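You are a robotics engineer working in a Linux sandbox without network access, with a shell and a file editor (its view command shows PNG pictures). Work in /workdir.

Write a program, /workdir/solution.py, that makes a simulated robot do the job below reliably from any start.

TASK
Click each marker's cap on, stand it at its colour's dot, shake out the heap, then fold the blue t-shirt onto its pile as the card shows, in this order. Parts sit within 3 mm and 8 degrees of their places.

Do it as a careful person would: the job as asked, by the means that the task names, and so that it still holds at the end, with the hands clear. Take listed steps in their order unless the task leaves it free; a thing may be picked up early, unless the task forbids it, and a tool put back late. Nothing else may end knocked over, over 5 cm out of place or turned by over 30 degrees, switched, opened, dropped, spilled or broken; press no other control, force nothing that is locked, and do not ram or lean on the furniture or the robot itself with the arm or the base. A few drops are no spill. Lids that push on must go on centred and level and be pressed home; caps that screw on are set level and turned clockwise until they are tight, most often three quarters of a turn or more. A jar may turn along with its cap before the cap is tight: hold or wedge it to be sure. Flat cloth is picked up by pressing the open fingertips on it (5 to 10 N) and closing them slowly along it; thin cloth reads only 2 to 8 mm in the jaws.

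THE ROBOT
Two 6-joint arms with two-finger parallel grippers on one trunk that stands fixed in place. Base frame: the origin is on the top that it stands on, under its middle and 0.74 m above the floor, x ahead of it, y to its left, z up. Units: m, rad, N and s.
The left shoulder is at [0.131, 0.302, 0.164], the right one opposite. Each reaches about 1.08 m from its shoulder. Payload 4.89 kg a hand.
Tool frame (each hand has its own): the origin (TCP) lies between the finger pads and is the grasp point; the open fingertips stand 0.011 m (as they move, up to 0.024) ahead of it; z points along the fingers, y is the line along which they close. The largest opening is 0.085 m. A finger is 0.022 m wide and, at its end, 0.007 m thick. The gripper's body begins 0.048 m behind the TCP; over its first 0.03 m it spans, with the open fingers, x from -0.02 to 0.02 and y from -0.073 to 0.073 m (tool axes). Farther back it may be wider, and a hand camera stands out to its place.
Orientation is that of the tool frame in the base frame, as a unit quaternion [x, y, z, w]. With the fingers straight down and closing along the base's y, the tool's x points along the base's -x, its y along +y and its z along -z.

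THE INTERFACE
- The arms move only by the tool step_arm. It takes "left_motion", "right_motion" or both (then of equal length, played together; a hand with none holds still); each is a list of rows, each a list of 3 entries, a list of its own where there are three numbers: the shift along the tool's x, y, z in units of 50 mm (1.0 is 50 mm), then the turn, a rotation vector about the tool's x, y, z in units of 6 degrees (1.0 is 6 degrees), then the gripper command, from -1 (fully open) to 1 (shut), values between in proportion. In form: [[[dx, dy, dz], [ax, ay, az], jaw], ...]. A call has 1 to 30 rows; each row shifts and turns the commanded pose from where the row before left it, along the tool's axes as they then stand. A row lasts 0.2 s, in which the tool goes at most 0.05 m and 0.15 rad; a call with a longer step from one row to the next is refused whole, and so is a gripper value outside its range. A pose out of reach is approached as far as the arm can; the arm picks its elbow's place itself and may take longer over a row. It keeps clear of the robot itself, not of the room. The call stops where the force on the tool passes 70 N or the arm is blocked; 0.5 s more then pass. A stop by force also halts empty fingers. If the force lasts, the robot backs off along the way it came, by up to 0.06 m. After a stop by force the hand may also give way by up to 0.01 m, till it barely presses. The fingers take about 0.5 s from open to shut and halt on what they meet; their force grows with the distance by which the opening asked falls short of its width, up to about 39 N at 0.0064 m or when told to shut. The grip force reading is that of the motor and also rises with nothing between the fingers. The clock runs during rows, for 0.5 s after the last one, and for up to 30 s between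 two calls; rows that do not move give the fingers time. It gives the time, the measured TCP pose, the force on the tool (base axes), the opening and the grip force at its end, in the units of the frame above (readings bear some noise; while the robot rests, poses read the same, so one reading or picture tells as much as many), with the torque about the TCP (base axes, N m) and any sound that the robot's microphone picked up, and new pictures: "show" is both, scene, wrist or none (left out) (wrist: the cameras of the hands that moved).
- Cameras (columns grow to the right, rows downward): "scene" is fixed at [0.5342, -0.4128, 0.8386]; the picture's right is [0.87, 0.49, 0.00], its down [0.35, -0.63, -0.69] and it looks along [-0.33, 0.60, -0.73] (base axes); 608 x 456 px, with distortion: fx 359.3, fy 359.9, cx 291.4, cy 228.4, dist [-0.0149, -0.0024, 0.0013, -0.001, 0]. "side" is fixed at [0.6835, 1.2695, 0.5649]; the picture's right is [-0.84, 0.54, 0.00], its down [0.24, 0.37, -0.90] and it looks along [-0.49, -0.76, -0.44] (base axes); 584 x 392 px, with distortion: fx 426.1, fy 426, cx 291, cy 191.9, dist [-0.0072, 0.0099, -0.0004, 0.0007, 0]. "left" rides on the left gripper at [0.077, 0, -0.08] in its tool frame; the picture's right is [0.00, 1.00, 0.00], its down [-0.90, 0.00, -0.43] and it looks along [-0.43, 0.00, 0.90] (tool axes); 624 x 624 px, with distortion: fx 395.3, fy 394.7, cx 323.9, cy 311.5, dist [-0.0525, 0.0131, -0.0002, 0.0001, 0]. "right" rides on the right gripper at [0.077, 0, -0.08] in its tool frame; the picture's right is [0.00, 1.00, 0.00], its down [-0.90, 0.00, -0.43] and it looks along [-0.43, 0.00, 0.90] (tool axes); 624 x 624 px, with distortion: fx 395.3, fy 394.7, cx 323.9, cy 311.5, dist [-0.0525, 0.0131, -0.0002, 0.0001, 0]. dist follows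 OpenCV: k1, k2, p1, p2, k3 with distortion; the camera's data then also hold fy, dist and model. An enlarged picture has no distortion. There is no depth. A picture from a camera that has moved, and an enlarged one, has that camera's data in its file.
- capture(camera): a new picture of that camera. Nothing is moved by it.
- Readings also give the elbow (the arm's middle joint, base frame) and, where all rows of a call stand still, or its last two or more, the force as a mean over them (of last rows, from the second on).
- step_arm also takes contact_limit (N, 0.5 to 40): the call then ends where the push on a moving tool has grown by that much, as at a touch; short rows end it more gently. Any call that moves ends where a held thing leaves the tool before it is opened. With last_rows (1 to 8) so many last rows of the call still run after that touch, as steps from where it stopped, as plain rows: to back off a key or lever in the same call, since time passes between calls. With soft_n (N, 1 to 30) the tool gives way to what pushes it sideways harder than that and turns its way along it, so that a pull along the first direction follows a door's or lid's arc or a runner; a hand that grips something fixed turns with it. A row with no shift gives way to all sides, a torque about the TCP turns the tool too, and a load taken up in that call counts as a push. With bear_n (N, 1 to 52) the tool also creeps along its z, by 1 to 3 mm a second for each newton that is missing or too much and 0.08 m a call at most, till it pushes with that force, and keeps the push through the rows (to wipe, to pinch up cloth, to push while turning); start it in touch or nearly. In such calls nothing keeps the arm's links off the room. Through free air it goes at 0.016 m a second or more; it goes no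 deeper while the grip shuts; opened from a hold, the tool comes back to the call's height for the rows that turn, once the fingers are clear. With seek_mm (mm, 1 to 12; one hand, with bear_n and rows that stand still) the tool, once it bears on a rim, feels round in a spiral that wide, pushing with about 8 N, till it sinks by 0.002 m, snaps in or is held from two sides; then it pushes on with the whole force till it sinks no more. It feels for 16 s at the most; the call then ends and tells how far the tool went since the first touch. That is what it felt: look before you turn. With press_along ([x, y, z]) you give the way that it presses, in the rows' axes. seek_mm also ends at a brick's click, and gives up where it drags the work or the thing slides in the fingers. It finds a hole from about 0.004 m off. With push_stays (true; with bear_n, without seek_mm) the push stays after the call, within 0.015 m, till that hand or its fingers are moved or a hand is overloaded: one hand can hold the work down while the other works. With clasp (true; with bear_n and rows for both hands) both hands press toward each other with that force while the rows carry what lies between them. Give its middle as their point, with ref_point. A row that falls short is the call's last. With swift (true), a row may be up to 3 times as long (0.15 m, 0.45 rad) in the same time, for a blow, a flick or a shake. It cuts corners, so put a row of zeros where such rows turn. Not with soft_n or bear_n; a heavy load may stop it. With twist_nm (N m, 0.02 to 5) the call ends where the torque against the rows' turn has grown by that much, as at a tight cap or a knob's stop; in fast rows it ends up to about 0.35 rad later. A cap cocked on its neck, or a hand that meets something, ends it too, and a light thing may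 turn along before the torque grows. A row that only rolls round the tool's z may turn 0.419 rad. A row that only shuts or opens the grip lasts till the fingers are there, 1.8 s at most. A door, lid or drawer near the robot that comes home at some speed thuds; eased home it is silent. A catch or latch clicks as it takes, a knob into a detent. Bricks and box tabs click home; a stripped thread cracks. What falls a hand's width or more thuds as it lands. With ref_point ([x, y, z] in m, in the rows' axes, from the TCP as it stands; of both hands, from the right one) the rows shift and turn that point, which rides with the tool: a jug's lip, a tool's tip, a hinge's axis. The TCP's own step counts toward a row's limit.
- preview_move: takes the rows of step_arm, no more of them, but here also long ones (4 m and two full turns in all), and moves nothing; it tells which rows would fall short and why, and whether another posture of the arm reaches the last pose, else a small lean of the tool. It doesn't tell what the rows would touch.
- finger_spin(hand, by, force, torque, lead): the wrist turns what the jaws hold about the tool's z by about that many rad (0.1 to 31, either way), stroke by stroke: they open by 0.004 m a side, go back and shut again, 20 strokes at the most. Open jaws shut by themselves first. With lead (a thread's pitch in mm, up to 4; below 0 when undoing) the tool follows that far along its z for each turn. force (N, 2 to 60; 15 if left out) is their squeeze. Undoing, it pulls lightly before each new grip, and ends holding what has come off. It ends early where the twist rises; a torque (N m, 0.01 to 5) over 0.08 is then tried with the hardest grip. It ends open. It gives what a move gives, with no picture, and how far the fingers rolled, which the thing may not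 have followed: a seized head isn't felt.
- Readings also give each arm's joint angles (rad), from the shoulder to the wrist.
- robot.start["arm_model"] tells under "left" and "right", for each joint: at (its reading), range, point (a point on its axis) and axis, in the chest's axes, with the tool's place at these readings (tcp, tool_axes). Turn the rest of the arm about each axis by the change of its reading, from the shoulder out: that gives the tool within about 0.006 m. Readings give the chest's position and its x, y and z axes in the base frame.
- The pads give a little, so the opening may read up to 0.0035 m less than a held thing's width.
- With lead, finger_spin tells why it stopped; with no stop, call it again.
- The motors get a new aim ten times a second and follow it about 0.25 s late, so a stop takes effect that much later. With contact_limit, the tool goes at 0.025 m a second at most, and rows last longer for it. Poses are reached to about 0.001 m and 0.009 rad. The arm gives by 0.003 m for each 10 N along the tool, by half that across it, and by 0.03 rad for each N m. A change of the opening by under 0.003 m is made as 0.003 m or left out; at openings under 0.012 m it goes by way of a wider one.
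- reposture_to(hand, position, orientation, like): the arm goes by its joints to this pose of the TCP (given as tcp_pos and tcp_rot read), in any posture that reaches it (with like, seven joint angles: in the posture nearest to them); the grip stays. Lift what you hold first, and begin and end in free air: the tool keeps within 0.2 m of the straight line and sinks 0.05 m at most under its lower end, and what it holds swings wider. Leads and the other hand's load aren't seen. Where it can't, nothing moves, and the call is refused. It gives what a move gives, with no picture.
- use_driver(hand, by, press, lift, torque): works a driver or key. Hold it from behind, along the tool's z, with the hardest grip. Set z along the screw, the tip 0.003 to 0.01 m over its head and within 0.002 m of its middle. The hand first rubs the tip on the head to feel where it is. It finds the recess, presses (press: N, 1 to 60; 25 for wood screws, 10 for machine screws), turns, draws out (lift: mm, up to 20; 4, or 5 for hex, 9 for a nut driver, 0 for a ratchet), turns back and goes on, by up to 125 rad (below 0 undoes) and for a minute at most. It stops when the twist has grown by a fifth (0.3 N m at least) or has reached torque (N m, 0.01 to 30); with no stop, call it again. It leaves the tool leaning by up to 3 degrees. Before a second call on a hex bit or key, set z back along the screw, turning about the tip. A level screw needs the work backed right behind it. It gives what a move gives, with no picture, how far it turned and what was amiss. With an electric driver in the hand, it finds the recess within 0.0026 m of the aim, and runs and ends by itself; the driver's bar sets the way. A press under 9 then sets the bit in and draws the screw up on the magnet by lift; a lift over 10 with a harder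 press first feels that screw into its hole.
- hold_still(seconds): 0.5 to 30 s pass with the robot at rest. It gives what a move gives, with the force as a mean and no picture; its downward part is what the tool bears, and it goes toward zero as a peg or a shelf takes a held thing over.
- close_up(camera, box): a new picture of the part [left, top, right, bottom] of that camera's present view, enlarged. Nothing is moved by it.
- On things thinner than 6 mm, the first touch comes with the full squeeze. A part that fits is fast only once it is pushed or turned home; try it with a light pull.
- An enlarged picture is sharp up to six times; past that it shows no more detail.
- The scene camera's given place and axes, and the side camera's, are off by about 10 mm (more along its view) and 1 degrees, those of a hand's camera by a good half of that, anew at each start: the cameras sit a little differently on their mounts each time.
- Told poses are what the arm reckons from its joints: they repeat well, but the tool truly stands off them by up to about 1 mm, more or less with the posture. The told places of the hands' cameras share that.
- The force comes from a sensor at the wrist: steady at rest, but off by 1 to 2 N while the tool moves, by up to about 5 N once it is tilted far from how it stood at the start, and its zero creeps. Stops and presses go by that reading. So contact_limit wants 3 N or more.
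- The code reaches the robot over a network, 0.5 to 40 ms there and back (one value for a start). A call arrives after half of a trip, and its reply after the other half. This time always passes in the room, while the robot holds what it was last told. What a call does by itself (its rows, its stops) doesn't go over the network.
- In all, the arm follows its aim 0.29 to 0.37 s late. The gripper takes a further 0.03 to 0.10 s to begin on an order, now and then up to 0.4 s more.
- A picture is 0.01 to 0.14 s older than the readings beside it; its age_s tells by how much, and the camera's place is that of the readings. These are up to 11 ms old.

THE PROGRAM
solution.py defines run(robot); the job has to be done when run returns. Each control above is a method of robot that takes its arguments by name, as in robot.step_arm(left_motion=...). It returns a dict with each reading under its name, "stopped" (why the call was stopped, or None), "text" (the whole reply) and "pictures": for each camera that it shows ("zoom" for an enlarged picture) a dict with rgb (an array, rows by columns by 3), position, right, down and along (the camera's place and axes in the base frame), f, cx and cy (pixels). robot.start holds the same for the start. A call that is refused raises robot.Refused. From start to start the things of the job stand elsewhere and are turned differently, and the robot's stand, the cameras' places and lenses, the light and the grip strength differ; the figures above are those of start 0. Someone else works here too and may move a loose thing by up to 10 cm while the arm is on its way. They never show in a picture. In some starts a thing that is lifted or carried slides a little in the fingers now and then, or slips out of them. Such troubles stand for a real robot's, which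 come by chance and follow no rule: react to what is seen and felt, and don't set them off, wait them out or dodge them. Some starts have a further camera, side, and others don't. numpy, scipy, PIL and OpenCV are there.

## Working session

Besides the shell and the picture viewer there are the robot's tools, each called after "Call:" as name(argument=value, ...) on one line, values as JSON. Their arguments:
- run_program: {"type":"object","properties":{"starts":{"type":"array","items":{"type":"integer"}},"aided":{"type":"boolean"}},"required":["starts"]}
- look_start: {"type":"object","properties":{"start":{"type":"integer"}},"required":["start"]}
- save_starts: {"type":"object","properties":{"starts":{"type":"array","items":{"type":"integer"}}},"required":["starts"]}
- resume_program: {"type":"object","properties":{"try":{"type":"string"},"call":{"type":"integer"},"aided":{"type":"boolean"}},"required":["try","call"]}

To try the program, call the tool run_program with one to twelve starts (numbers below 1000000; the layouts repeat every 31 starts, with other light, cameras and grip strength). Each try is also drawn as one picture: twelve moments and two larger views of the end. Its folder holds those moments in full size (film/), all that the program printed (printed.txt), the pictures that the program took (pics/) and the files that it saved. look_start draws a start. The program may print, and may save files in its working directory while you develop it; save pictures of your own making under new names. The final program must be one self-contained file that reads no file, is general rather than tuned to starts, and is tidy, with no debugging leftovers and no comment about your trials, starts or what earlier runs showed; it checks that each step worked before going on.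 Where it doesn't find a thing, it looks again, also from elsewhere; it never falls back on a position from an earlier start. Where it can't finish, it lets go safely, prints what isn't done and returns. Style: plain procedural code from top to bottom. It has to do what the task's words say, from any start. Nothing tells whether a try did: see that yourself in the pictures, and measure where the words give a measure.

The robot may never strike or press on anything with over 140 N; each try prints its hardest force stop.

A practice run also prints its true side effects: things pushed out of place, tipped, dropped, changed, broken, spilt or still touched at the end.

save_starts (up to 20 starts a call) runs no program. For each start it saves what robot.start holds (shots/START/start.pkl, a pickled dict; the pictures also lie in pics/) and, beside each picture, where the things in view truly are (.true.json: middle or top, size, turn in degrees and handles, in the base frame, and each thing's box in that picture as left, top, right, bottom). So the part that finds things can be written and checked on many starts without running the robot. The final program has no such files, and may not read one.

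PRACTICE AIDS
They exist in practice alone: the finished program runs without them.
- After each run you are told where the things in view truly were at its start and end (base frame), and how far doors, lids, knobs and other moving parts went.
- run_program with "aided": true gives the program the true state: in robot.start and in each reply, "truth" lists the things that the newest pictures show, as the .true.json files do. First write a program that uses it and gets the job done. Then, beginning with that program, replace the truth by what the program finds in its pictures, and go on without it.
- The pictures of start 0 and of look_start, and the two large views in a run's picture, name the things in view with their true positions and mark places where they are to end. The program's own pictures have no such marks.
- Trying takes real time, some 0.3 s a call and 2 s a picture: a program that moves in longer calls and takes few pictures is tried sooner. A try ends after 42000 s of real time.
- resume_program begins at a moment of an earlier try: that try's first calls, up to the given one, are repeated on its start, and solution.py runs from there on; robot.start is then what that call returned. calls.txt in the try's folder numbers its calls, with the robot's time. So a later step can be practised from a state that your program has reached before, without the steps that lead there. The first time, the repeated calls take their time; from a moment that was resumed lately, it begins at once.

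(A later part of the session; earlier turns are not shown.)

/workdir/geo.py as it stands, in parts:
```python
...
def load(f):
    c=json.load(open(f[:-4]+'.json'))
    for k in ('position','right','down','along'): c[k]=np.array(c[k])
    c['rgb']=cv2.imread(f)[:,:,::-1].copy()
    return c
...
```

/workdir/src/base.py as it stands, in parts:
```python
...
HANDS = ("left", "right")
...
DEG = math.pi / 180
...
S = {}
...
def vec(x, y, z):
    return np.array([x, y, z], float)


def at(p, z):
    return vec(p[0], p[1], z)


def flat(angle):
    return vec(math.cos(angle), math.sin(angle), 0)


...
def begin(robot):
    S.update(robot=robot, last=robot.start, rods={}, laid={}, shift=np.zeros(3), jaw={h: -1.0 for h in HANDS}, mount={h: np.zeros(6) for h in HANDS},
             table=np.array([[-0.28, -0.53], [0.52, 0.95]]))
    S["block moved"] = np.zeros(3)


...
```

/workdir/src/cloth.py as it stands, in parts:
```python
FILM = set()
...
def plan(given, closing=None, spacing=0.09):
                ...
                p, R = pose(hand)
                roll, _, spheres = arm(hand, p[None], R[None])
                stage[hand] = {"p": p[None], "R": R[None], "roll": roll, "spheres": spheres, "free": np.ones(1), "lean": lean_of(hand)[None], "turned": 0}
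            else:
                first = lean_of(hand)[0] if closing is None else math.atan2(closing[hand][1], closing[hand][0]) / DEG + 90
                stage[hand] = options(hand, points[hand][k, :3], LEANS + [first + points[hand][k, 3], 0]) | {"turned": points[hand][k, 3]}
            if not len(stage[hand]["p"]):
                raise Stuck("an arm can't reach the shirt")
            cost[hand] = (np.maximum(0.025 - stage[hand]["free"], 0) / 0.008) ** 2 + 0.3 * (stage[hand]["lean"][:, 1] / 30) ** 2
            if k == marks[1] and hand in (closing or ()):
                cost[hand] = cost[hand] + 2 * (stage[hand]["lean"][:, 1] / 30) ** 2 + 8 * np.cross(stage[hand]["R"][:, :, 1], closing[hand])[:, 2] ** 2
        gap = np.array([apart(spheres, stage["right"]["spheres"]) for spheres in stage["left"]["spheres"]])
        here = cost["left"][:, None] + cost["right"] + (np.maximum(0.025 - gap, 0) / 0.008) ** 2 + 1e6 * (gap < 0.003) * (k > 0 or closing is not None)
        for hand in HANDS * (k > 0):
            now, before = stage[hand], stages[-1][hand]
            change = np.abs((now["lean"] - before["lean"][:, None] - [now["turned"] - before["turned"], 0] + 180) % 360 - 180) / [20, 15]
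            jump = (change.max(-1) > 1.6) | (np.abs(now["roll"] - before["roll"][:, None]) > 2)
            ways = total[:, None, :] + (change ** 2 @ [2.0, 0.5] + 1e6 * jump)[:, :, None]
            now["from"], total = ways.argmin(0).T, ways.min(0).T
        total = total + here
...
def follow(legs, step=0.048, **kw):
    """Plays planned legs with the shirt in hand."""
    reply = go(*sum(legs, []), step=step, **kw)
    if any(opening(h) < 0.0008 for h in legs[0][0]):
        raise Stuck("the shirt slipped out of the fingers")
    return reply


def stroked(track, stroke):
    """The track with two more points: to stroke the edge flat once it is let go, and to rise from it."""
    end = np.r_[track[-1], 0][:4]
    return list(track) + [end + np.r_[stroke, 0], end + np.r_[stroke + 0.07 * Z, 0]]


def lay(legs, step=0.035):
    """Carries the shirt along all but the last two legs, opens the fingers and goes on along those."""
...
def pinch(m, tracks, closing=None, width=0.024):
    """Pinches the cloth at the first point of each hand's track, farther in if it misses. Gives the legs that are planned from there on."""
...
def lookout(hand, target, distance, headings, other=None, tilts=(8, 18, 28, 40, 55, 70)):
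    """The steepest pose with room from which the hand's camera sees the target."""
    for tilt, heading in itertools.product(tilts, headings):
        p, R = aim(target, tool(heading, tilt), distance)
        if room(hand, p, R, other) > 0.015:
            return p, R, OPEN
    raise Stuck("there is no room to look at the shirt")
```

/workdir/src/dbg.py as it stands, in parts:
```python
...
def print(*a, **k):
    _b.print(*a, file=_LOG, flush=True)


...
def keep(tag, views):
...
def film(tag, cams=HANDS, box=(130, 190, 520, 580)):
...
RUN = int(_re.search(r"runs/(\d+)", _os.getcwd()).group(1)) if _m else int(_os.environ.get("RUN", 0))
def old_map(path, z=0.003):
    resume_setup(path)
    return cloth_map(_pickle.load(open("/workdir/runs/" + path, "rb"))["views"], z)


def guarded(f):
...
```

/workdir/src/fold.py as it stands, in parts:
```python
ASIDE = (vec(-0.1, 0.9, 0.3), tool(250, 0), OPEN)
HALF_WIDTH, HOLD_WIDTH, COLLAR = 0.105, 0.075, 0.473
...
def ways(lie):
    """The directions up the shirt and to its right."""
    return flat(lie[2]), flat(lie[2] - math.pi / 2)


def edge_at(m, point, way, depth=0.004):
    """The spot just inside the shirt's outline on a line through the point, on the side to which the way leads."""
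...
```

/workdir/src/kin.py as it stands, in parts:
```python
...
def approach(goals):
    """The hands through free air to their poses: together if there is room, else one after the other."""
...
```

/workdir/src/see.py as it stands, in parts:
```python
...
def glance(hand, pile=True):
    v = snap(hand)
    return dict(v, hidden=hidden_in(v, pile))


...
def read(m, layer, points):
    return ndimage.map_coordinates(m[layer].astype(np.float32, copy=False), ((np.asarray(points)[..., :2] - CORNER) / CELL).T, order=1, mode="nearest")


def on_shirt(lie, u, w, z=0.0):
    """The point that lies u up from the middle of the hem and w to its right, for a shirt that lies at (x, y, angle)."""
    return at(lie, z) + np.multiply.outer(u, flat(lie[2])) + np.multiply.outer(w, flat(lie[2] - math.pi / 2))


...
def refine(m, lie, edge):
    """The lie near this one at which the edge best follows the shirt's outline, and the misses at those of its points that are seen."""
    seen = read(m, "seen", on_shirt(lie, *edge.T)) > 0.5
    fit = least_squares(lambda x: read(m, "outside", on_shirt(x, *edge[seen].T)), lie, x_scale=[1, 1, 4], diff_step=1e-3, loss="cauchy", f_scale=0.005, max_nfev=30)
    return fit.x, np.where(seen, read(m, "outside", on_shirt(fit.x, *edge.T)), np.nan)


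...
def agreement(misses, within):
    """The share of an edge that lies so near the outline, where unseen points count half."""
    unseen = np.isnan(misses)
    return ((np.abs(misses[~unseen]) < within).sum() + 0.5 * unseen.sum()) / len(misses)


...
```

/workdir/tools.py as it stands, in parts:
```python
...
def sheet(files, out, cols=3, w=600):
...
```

View /workdir/tmp/a.png

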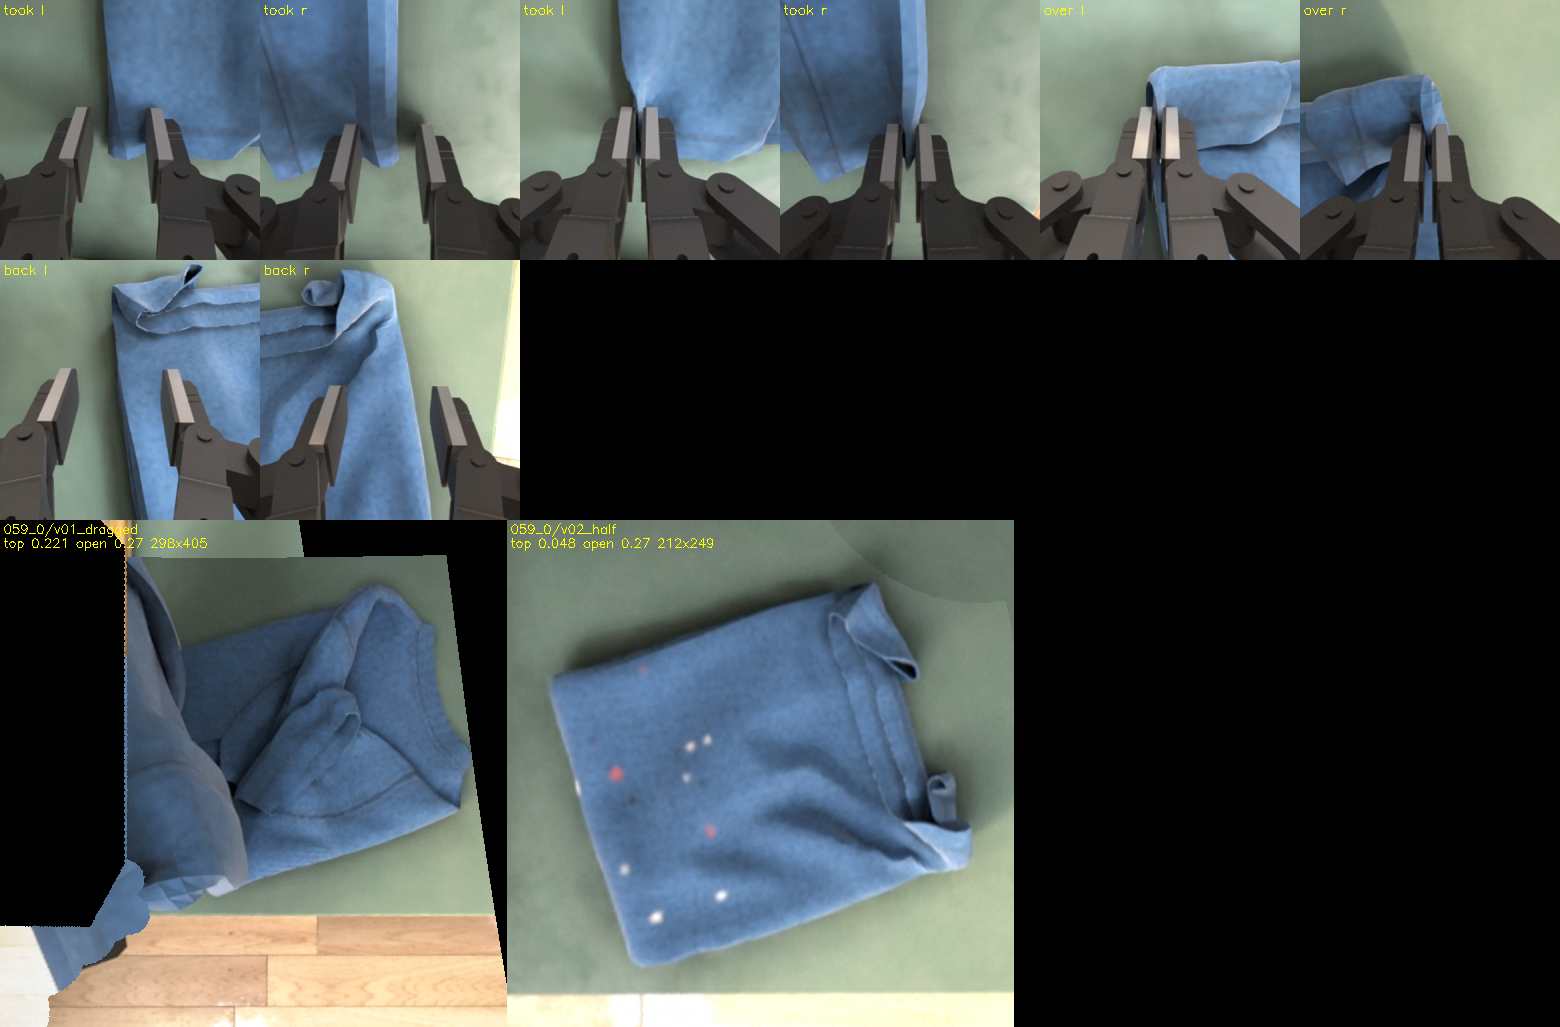

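```bash
cd /workdir && cat > src/g5.py <<'EOF'

SRC = "058_start0/v02_half.pkl"
VARS = {60: dict(side=-1, film=HANDS), 61: dict(side=1, film=HANDS)}
SCENE = [("scene", (230, 60, 530, 360))]


def look_at_pile():
    centre = vec(0.35, 0.081, 0.06) + S["shift"]
    approach({"left": ASIDE, "right": lookout("right", centre, 0.40, (120, 140, 100, 160), ASIDE)})
    views = [glance("right", False)]
    approach({"right": lookout("right", centre, 0.36, (100, 120, 80), ASIDE, (65, 55))})
    views.append(glance("right", False))
    keep("pile", views[:1])
    if _LOG:
        cv2.imwrite("oblique.png", views[1]["rgb"][:, :, ::-1])


def packet_edge():
    along, across = np.arange(0.25, 0.44, 0.01), np.arange(-0.09, 0.091, 0.01)
    return np.array([(u, s * HALF_WIDTH) for u in along for s in (1, -1)] + [(0.235, w) for w in across])


def by_side(m, lie, side):
    up, out = ways(lie)
    centre, tracks = vec(0.35, 0.081, 0.05) + S["shift"], {}
    spots = {h: edge_at(m, on_shirt(lie, u, side * HALF_WIDTH), side * out, 0.008) for h, u in (("left", 0.425), ("right", 0.26))}
    span = np.linalg.norm(spots["left"] - spots["right"])
    turn = 180 - lie[2] / DEG
    for (h, spot), s, x in zip(spots.items(), (1, -1), (0.097 - span, 0.097)):
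        tracks[h] = [spot + 0.002 * Z, at(spot - 0.07 * side * out, 0.14), at(spot - 0.10 * side * out, 0.3)]
        tracks[h] += [np.r_[vec(0.44, 0.27 if side < 0 else 0.34, 0.32) + s * span / 2 * flat(lie[2] + turn * DEG / 2), turn / 2]]
        tracks[h] += stroked([np.r_[centre + vec(x, -side * y, z), turn] for y, z in [(-0.15, 0.27), (-0.15, 0.22), (-0.08, 0.195), (0.01, 0.115), (0.097, 0.022)]], -0.02 * side * Y)
    legs = pinch(m, tracks, {h: out for h in HANDS}, 0.034)
    follow(legs[:4], 0.035)
    film("hang", SCENE)
    follow(legs[4:7], 0.025)
    film("touch", SCENE)
    lay(legs[7:], 0.025)


def run(robot):
    global V
    begin(robot)
    V = VARS[RUN]
    def job():
        m = old_map(SRC, 0.01)
        FILM.update(V.get("film", ()))
        lie, miss = refine(m, np.array([0.475, 0.05, 1.85]), packet_edge())
        print(lie, agreement(miss, 0.006))
        by_side(m, lie, V["side"])
        look_at_pile()
    guarded(job)
EOF
./mk.sh base.py kin.py cam.py dbg.py rods.py markers.py cloth.py see.py fold.py g5.py && cat dry3.py && python dry3.py 058_start0/v02_half.pkl 60 61 | cut -c1-200; cat pile.py; tail -3 runs/058_start0/calls.txt
```

```text
"""kinematic dry run of a resumed experiment: dry3.py pkl run..."""
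import sys, os, pickle, numpy as np
from fake import Fake
from scipy.spatial.transform import Rotation as Rot
d=pickle.load(open('runs/'+sys.argv[1],'rb'))
for n in sys.argv[2:]:
    os.environ['RUN']=n
    G={}
    exec(open('solution.py').read(),G)
    f=Fake(0,G); f.thick=0.003
    for h,(p,R) in d['poses'].items():
        for r in (f.r,f.start): r[h+'_tcp_pos']=p.tolist(); r[h+'_tcp_rot']=Rot.from_matrix(R).as_quat().tolist()
    G['keep']=lambda tag,views: None
    G['film']=lambda *a: None
    G['say']=lambda t='': print('!!',t) if t.startswith('pinch') else None
    G['print']=lambda *a: print('!!',*a)
    G['run'](f)
    print('!! time',f.r['time'])
!! [0.499 0.074 1.901] 1.0
!! pinch left [0.276 0.444 0.013] [149.  15.] right [0.326 0.286 0.013] [289. -15.] cost 7
!! time 47.4
!! [0.499 0.074 1.901] 1.0
!! pinch left [0.447 0.505 0.013] [109.  -0.] right [0.505 0.351 0.013] [269.  -0.] cost 4
!! time 42.3
"""pile.py run...: hang picture, top view and oblique view of the pile"""
import cv2,glob,numpy as np,sys,os,pickle
rows=[]
for r in sys.argv[1:]:
  for d in sorted(glob.glob(f'runs/{r}*')):
    f=sorted(glob.glob(d+'/v*pile.pkl'))
    if not f: os.system(f"tail -8 {d}/log.txt | cut -c1-200"); continue
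    p=pickle.load(open(f[-1],'rb')); t=p['truth'] or {}
    a=np.ascontiguousarray(p['views'][0]['rgb'][60:420,140:500,::-1]); b=cv2.imread(d+'/oblique.png')[60:420,140:500]
    cv2.putText(a,f"{d[5:]} top {t.get('top_z')}",(3,14),0,0.45,(0,255,255),1)
    rows+=[a,b]
    os.system(f"grep -h -e CRASH -e Stuck -e stopped -e '##' {d}/log.txt | cut -c1-200; grep -h '^   truth' {d}/log.txt | tail -1")
rows+=[np.zeros_like(rows[0])]*(-len(rows)%4)
cv2.imwrite('tmp/a.png',np.vstack([np.hstack(rows[i:i+4]) for i in range(0,len(rows),4)]))
112 216.0 s step_arm
113 218.4 s step_arm
114 218.4 s capture
```

```bash
cd /workdir && python - <<'EOF'
s=open('src/cloth.py').read()
s=s.replace('''0.3 * (stage[hand]["lean"][:, 1] / 30) ** 2
''','''0.3 * (stage[hand]["lean"][:, 1] / 30) ** 2
            if hand in tracks and k > 0:
                cost[hand] = cost[hand] + 3 * np.sin((stage[hand]["lean"][:, 0] - first - points[hand][k, 3]) * DEG) ** 2
''').replace("+ 8 * np.cross(","+ 20 * np.cross(")
open('src/cloth.py','w').write(s)
EOF
./mk.sh base.py kin.py cam.py dbg.py rods.py markers.py cloth.py see.py fold.py g5.py && python dry3.py 058_start0/v02_half.pkl 60 61 | cut -c1-200
```

```text
!! [0.499 0.074 1.901] 1.0
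!! pinch left [0.275 0.444 0.013] [129.  15.] right [0.326 0.286 0.013] [289. -15.] cost 14
!! time 48.4
!! [0.499 0.074 1.901] 1.0
!! pinch left [0.447 0.505 0.013] [109.  -0.] right [0.505 0.351 0.013] [289.  -0.] cost 8
!! time 44.6
```

Call:
resume_program(try="058_start0", call=114, aided=true)

```text
start 0: the program ran to its end; ended at 282 s after 26 calls; force stops 0; side effects: none; picture: runs/060_start0/film.png
truly, at the start (base frame, m): red marker middle [0.34, -0.121, 0.017], turned 105.0 degrees; yellow marker middle [0.45, -0.121, 0.017], turned 105.0 degrees; green marker middle [0.285, -0.121, 0.017], turned 105.0 degrees; purple marker middle [0.395, -0.121, 0.017], turned 105.0 degrees; red marker cap middle [0.172, -0.002, 0.019], turned 171.0 degrees; yellow marker cap middle [0.1, -0.115, 0.019], turned -92.0 degrees; green marker cap middle [0.25, -0.17, 0.019], turned -82.0 degrees; purple marker cap middle [0.097, -0.161, 0.019], turned 22.0 degrees; blue t-shirt middle [0.051, 0.949, -0.005], its own corners (two of the hem, then the upper outer ends) [[0.031, 0.87, -0.038], [0.028, 0.948, -0.039], [0.151, 0.946, -0.039], [-0.032, 0.903, -0.037]], the middle of its top edge [0.12, 1.029, -0.038], 17% lying open; folded blue t-shirt middle [0.35, 0.081, 0.04], turned 91.0 degrees; folded blue t-shirt middle [0.342, 0.076, 0.019], turned 89.0 degrees; class board middle [0.285, -0.002, 0.011], turned 90.0 degrees
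truly, at the end (base frame, m): red marker middle [0.34, -0.121, 0.017], turned 104.0 degrees; yellow marker middle [0.45, -0.121, 0.017], turned 104.0 degrees; green marker middle [0.285, -0.121, 0.017], turned 104.0 degrees; purple marker middle [0.395, -0.121, 0.017], turned 104.0 degrees; red marker cap middle [0.172, 0.0, 0.019], turned 88.0 degrees; yellow marker cap middle [0.098, -0.115, 0.019], turned -175.0 degrees; green marker cap middle [0.248, -0.171, 0.019], turned -167.0 degrees; purple marker cap middle [0.097, -0.158, 0.018], turned 102.0 degrees; blue t-shirt middle [0.37, 0.081, 0.064], its own corners (two of the hem, then the upper outer ends) [[0.25, -0.038, 0.065], [0.257, 0.126, 0.057], [0.401, 0.062, 0.06], [0.361, 0.058, 0.051]], the middle of its top edge [0.26, 0.086, 0.063], 30% lying open; class board middle [0.285, -0.002, 0.011], turned 90.0 degrees; folded blue t-shirt middle [0.35, 0.081, 0.04], turned 91.0 degrees; folded blue t-shirt middle [0.342, 0.076, 0.019], turned 89.0 degrees; marker block middle [0.127, 0.108, 0.029], turned 90.0 degrees
```

Call:
resume_program(try="058_start0", call=114, aided=true)

```text
start 0: the program ran to its end; ended at 270 s after 24 calls; force stops 0; side effects: none; picture: runs/061_start0/film.png
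truly, at the start (base frame, m): red marker middle [0.34, -0.121, 0.017], turned 105.0 degrees; yellow marker middle [0.45, -0.121, 0.017], turned 105.0 degrees; green marker middle [0.285, -0.121, 0.017], turned 105.0 degrees; purple marker middle [0.395, -0.121, 0.017], turned 105.0 degrees; red marker cap middle [0.172, -0.002, 0.019], turned 171.0 degrees; yellow marker cap middle [0.1, -0.115, 0.019], turned -92.0 degrees; green marker cap middle [0.25, -0.17, 0.019], turned -82.0 degrees; purple marker cap middle [0.097, -0.161, 0.019], turned 22.0 degrees; blue t-shirt middle [0.051, 0.949, -0.005], its own corners (two of the hem, then the upper outer ends) [[0.031, 0.87, -0.038], [0.028, 0.948, -0.039], [0.151, 0.946, -0.039], [-0.032, 0.903, -0.037]], the middle of its top edge [0.12, 1.029, -0.038], 17% lying open; folded blue t-shirt middle [0.35, 0.081, 0.04], turned 91.0 degrees; folded blue t-shirt middle [0.342, 0.076, 0.019], turned 89.0 degrees; class board middle [0.285, -0.002, 0.011], turned 90.0 degrees
truly, at the end (base frame, m): red marker middle [0.34, -0.121, 0.017], turned 104.0 degrees; yellow marker middle [0.45, -0.121, 0.017], turned 104.0 degrees; green marker middle [0.285, -0.121, 0.017], turned 104.0 degrees; purple marker middle [0.395, -0.121, 0.017], turned 104.0 degrees; red marker cap middle [0.172, 0.0, 0.019], turned 88.0 degrees; yellow marker cap middle [0.098, -0.115, 0.019], turned -175.0 degrees; green marker cap middle [0.248, -0.171, 0.019], turned -167.0 degrees; purple marker cap middle [0.097, -0.158, 0.018], turned 102.0 degrees; blue t-shirt middle [0.422, 0.114, 0.038], its own corners (two of the hem, then the upper outer ends) [[0.218, 0.012, 0.059], [0.246, 0.208, 0.031], [0.423, 0.277, 0.023], [0.528,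 0.162, 0.048]], the middle of its top edge [0.527, 0.187, -0.033], 45% lying open; class board middle [0.285, -0.002, 0.011], turned 90.0 degrees; folded blue t-shirt middle [0.35, 0.081, 0.04], turned 91.0 degrees; folded blue t-shirt middle [0.342, 0.076, 0.019], turned 89.0 degrees; marker block middle [0.127, 0.108, 0.029], turned 90.0 degrees
```

```bash
cd /workdir && python pile.py 060 061 && python - <<'EOF'
import cv2,numpy as np
a=cv2.imread('tmp/a.png'); L=[cv2.imread(f'runs/{r}_start0/sheet.png') for r in ('060','061')]+[a]
w=max(x.shape[1] for x in L); cv2.imwrite('tmp/a.png',np.vstack([np.pad(x,((0,0),(0,w-x.shape[1]),(0,0))) for x in L]))
EOF
grep -h -e took -e pinch runs/06[01]*/log.txt
```

```text
   truth pile {'corners': [[0.454, -0.029, 0.047], [0.464, 0.188, 0.074], [0.23, 0.18, 0.051], [0.25, -0.045, 0.056]], 'top_z': 0.091, 'own_corners': [[0.25, -0.038, 0.065], [0.257, 0.126, 0.057], [0.401, 0.062, 0.06], [0.361, 0.058, 0.051]], 'lies_open': 0.3, 'neck': [0.26, 0.086, 0.063]}
   truth pile {'corners': [[0.465, -0.026, 0.05], [0.533, 0.239, 0.002], [0.246, 0.208, 0.031], [0.227, -0.037, 0.035]], 'top_z': 0.086, 'own_corners': [[0.218, 0.012, 0.059], [0.246, 0.208, 0.031], [0.423, 0.277, 0.023], [0.528, 0.162, 0.048]], 'lies_open': 0.45, 'neck': [0.527, 0.187, -0.033]}
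[took] t=237.7 wall=359 | l [0.272, 0.448, 0.032] F[0.9, -0.4, 4.1] w0.0345 | r [0.324, 0.292, 0.033] F[0.9, -0.4, 5.1] w0.0345
[took] t=245.2 wall=536 | l [0.272, 0.45, 0.031] F[1.8, 1.7, 10.0] w0.0060 | r [0.324, 0.295, 0.033] F[2.8, 0.1, 9.3] w0.0064
pinch left [0.276 0.447 0.006] [129.  15.] right [0.326 0.29  0.007] [289. -15.] cost 14
[took] t=236.5 wall=55 | l [0.447, 0.506, 0.03] F[-0.3, 0.3, 8.5] w0.0347 | r [0.505, 0.352, 0.031] F[0.4, -0.9, 7.4] w0.0340
[took] t=239.0 wall=100 | l [0.447, 0.506, 0.031] F[-2.7, 0.6, 9.2] w0.0037 | r [0.505, 0.352, 0.031] F[-2.1, 0.1, 9.8] w0.0028
pinch left [0.447 0.506 0.007] [109.  -0.] right [0.505 0.352 0.008] [289.  -0.] cost 8
```

View /workdir/tmp/a.png

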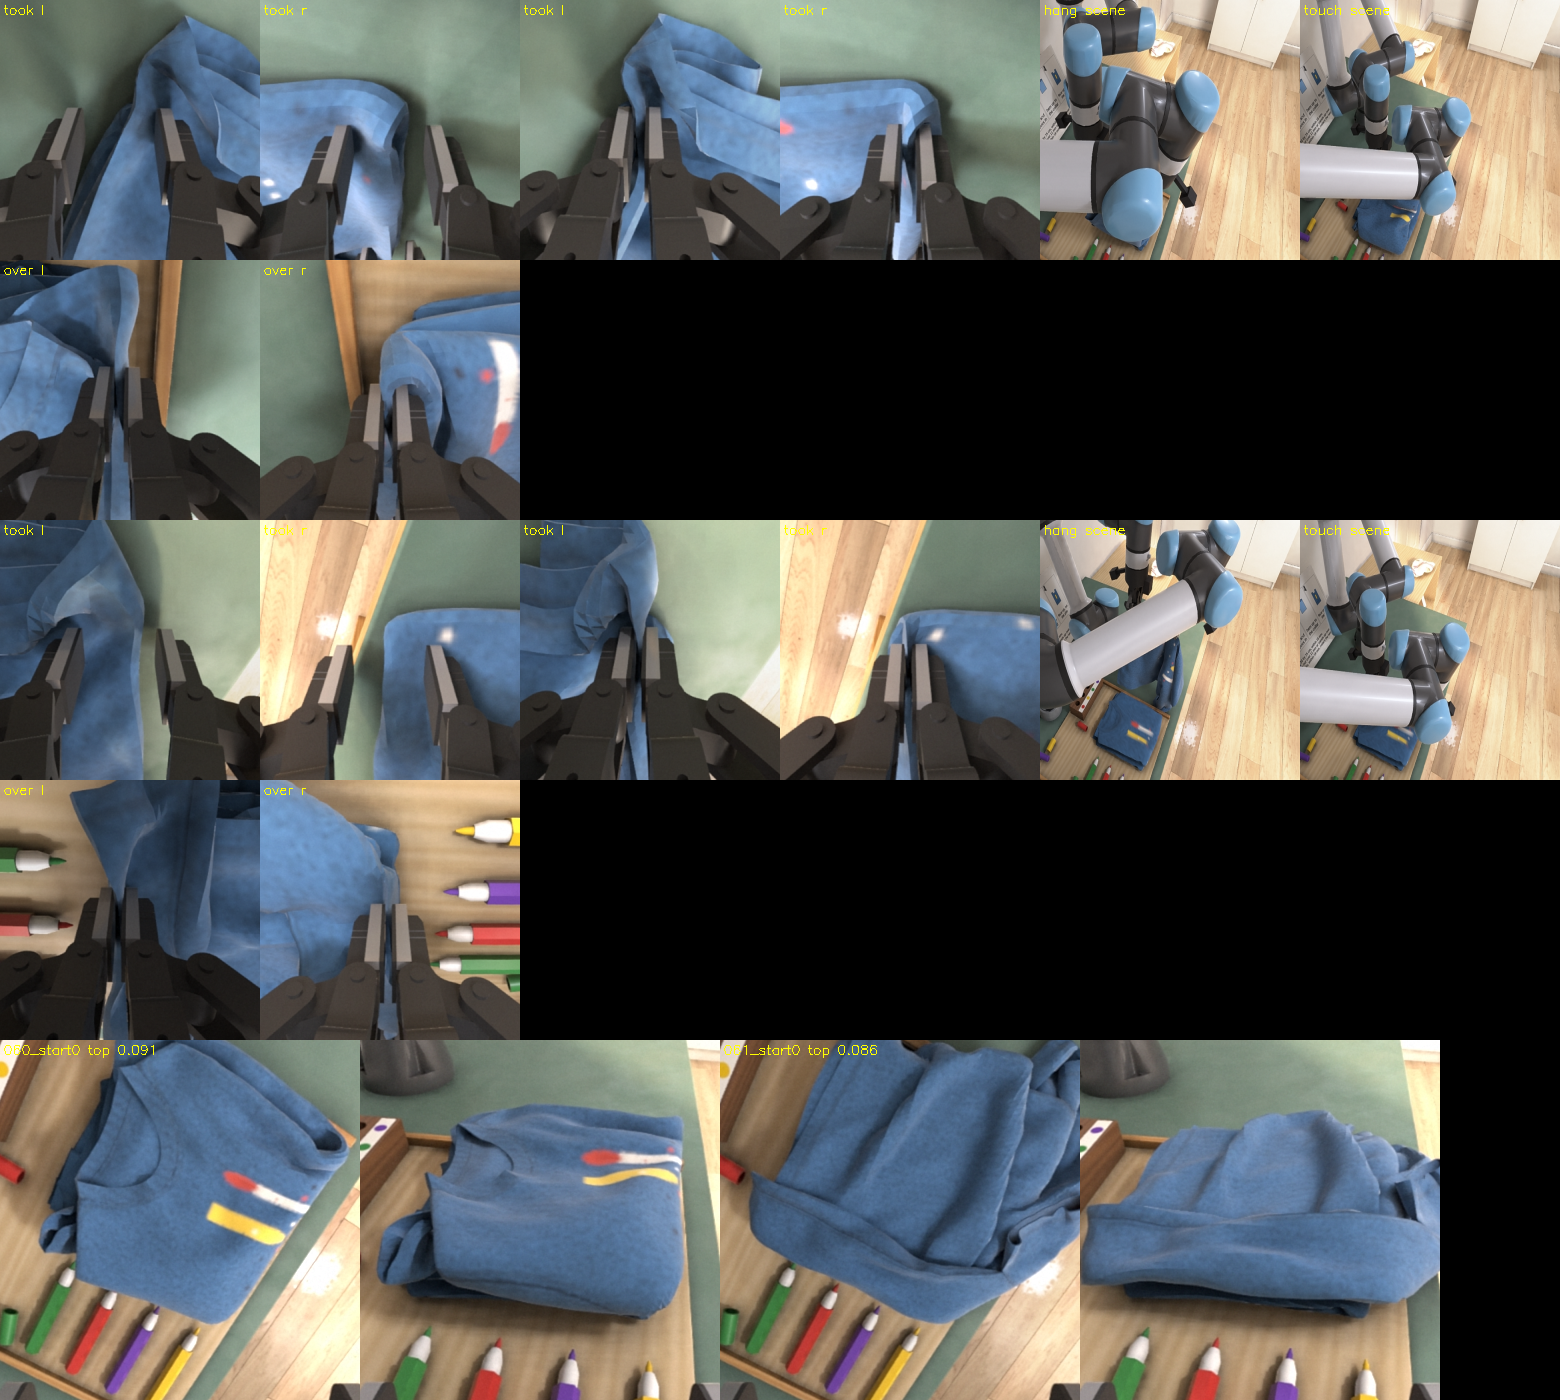

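```bash
cd /workdir && cat tmp/o.py; cat top.py; python - <<'EOF'
import pickle
d=pickle.load(open('runs/060_start0/v01_pile.pkl','rb')); print(d['truth'])
import json,glob
for t in json.load(open(glob.glob('shots/0/pics/*scene.true.json')[0])) if isinstance(json.load(open(glob.glob('shots/0/pics/*scene.true.json')[0])),list) else json.load(open(glob.glob('shots/0/pics/*scene.true.json')[0]))['things']:
    if 'shirt' in t['name']: print(t)
EOF
cat runs/060_start0/calls.txt | tail -28; grep -h '##' runs/060_start0/log.txt | cut -c1-250
```

```text
import sys; sys.path.insert(0,'/workdir')
from tsee import *
def top(f,c,half,z,n=620,marks=()):
    d=pickle.load(open('runs/'+f,'rb')); setup(d)
    g=np.dstack([*np.meshgrid(c[0]+np.linspace(-half,half,n),c[1]+np.linspace(-half,half,n),indexing='ij'),np.full((n,n),z)])
    out=[]
    for v in d['views']:
        im=np.ascontiguousarray(warp(v,g)[:,:,::-1]); t=d['truth']
        for p,col in [(p,(0,0,255)) for p in t['own_corners'][:2]+[t['neck']]]+[(p,(0,255,255)) for p in marks]:
            q=((np.array(p[:2])-c)/half/2+0.5)*n; cv2.circle(im,(int(q[1]),int(q[0])),4,col,-1)
        out.append(im)
    return out
if __name__=='__main__':
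    c=np.array([0.33,0.37]); M=[(0.246,0.455),(0.374,0.478)]
    a=top('052_start0/v01_dragged.pkl',c,0.17,0.005,500,M)+top('052_start0/v02_half.pkl',c,0.17,0.01,500,M)
    cv2.imwrite('tmp/a.png',np.vstack([np.hstack(a[:2]),np.hstack(a[2:])]))
"""top views of kept pictures: top.py [-z] glob..."""
from tsee import *
args=sys.argv[1:]; zoom=1.0
if args[0].startswith('-'): zoom=float(args.pop(0)[1:])
ims=[]
for f in [f for a in args for f in sorted(glob.glob('runs/'+a+'.pkl'))]:
    d=pickle.load(open(f,'rb')); setup(d); views=d['views']
    m=cloth_map(views[::-1],0.005)
    if m is None: continue
    c=(m['points'].min(0)+m['points'].max(0))/2; half=max(np.ptp(m['points'],axis=0).max()/2+0.03,0.17)
    n=int(390*zoom); g=np.dstack([*np.meshgrid(c[0]+np.linspace(-half,half,n),c[1]+np.linspace(-half,half,n),indexing='ij'),np.full((n,n),0.06 if 'pile' in f else 0.005)])
    im=np.zeros((n,n,3),np.uint8)
    for v in views:
        ok=warp(v,g,255-255*v['hidden'])==255; im[ok]=warp(v,g)[ok]
    im=np.ascontiguousarray(im[:,:,::-1]); t=d['truth'] or {}
    r=cv2.minAreaRect((m['points']*1000).astype(np.float32))
    for k,s in enumerate([f[5:-4].replace('start',''),f"top {t.get('top_z')} open {t.get('lies_open')} {min(r[1]):.0f}x{max(r[1]):.0f}"]): cv2.putText(im,s,(3,13+14*k),0,0.42,(0,255,255),1)
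    ims.append(im)
sheet(ims,'tmp/a.png',min(len(ims),max(1,int(4/zoom))),int(390*zoom))
{'name': 'blue t-shirt', 'centre': [0.37, 0.081, 0.064], 'corners': [[0.454, -0.029, 0.047], [0.464, 0.188, 0.074], [0.23, 0.18, 0.051], [0.25, -0.045, 0.056]], 'top_z': 0.091, 'own_corners': [[0.25, -0.038, 0.065], [0.257, 0.126, 0.057], [0.401, 0.062, 0.06], [0.361, 0.058, 0.051]], 'lies_open': 0.3, 'neck': [0.26, 0.086, 0.063]}
{'name': 'blue t-shirt', 'centre': [0.051, 0.949, -0.005], 'corners': [[0.144, 0.902, -0.034], [0.132, 1.038, -0.033], [-0.025, 1.003, -0.03], [-0.037, 0.855, -0.036]], 'top_z': 0.088, 'own_corners': [[0.031, 0.87, -0.038], [0.028, 0.948, -0.039], [0.151, 0.946, -0.039], [-0.032, 0.903, -0.037]], 'lies_open': 0.17, 'neck': [0.12, 1.029, -0.038], 'box': [314, 107, 364, 137]}
{'name': 'folded blue t-shirt', 'centre': [0.35, 0.081, 0.04], 'size': [0.215, 0.244, 0.021], 'yaw': 91.0, 'tilt': 0, 'foot_top_z': [0.03, 0.05], 'box': [264, 268, 369, 345]}
{'name': 'folded blue t-shirt', 'centre': [0.342, 0.076, 0.019], 'size': [0.215, 0.244, 0.021], 'yaw': 89.0, 'tilt': 0, 'foot_top_z': [0.007, 0.031], 'box': [260, 273, 342, 351]}
113 218.4 s step_arm
114 218.4 s capture
115 225.0 s step_arm
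116 230.4 s step_arm
117 235.1 s step_arm
118 236.5 s step_arm
119 237.7 s step_arm
120 237.8 s capture
121 237.8 s capture
122 245.2 s step_arm
123 245.2 s capture
124 245.3 s capture
125 252.2 s step_arm
126 253.9 s step_arm
127 253.9 s close_up
128 257.6 s step_arm
129 257.6 s close_up
130 259.7 s step_arm
131 259.7 s capture
132 259.7 s capture
133 261.9 s step_arm
134 269.0 s step_arm
135 271.2 s step_arm
136 277.8 s step_arm
137 278.7 s step_arm
138 278.7 s capture
139 281.5 s step_arm
140 281.5 s capture
```

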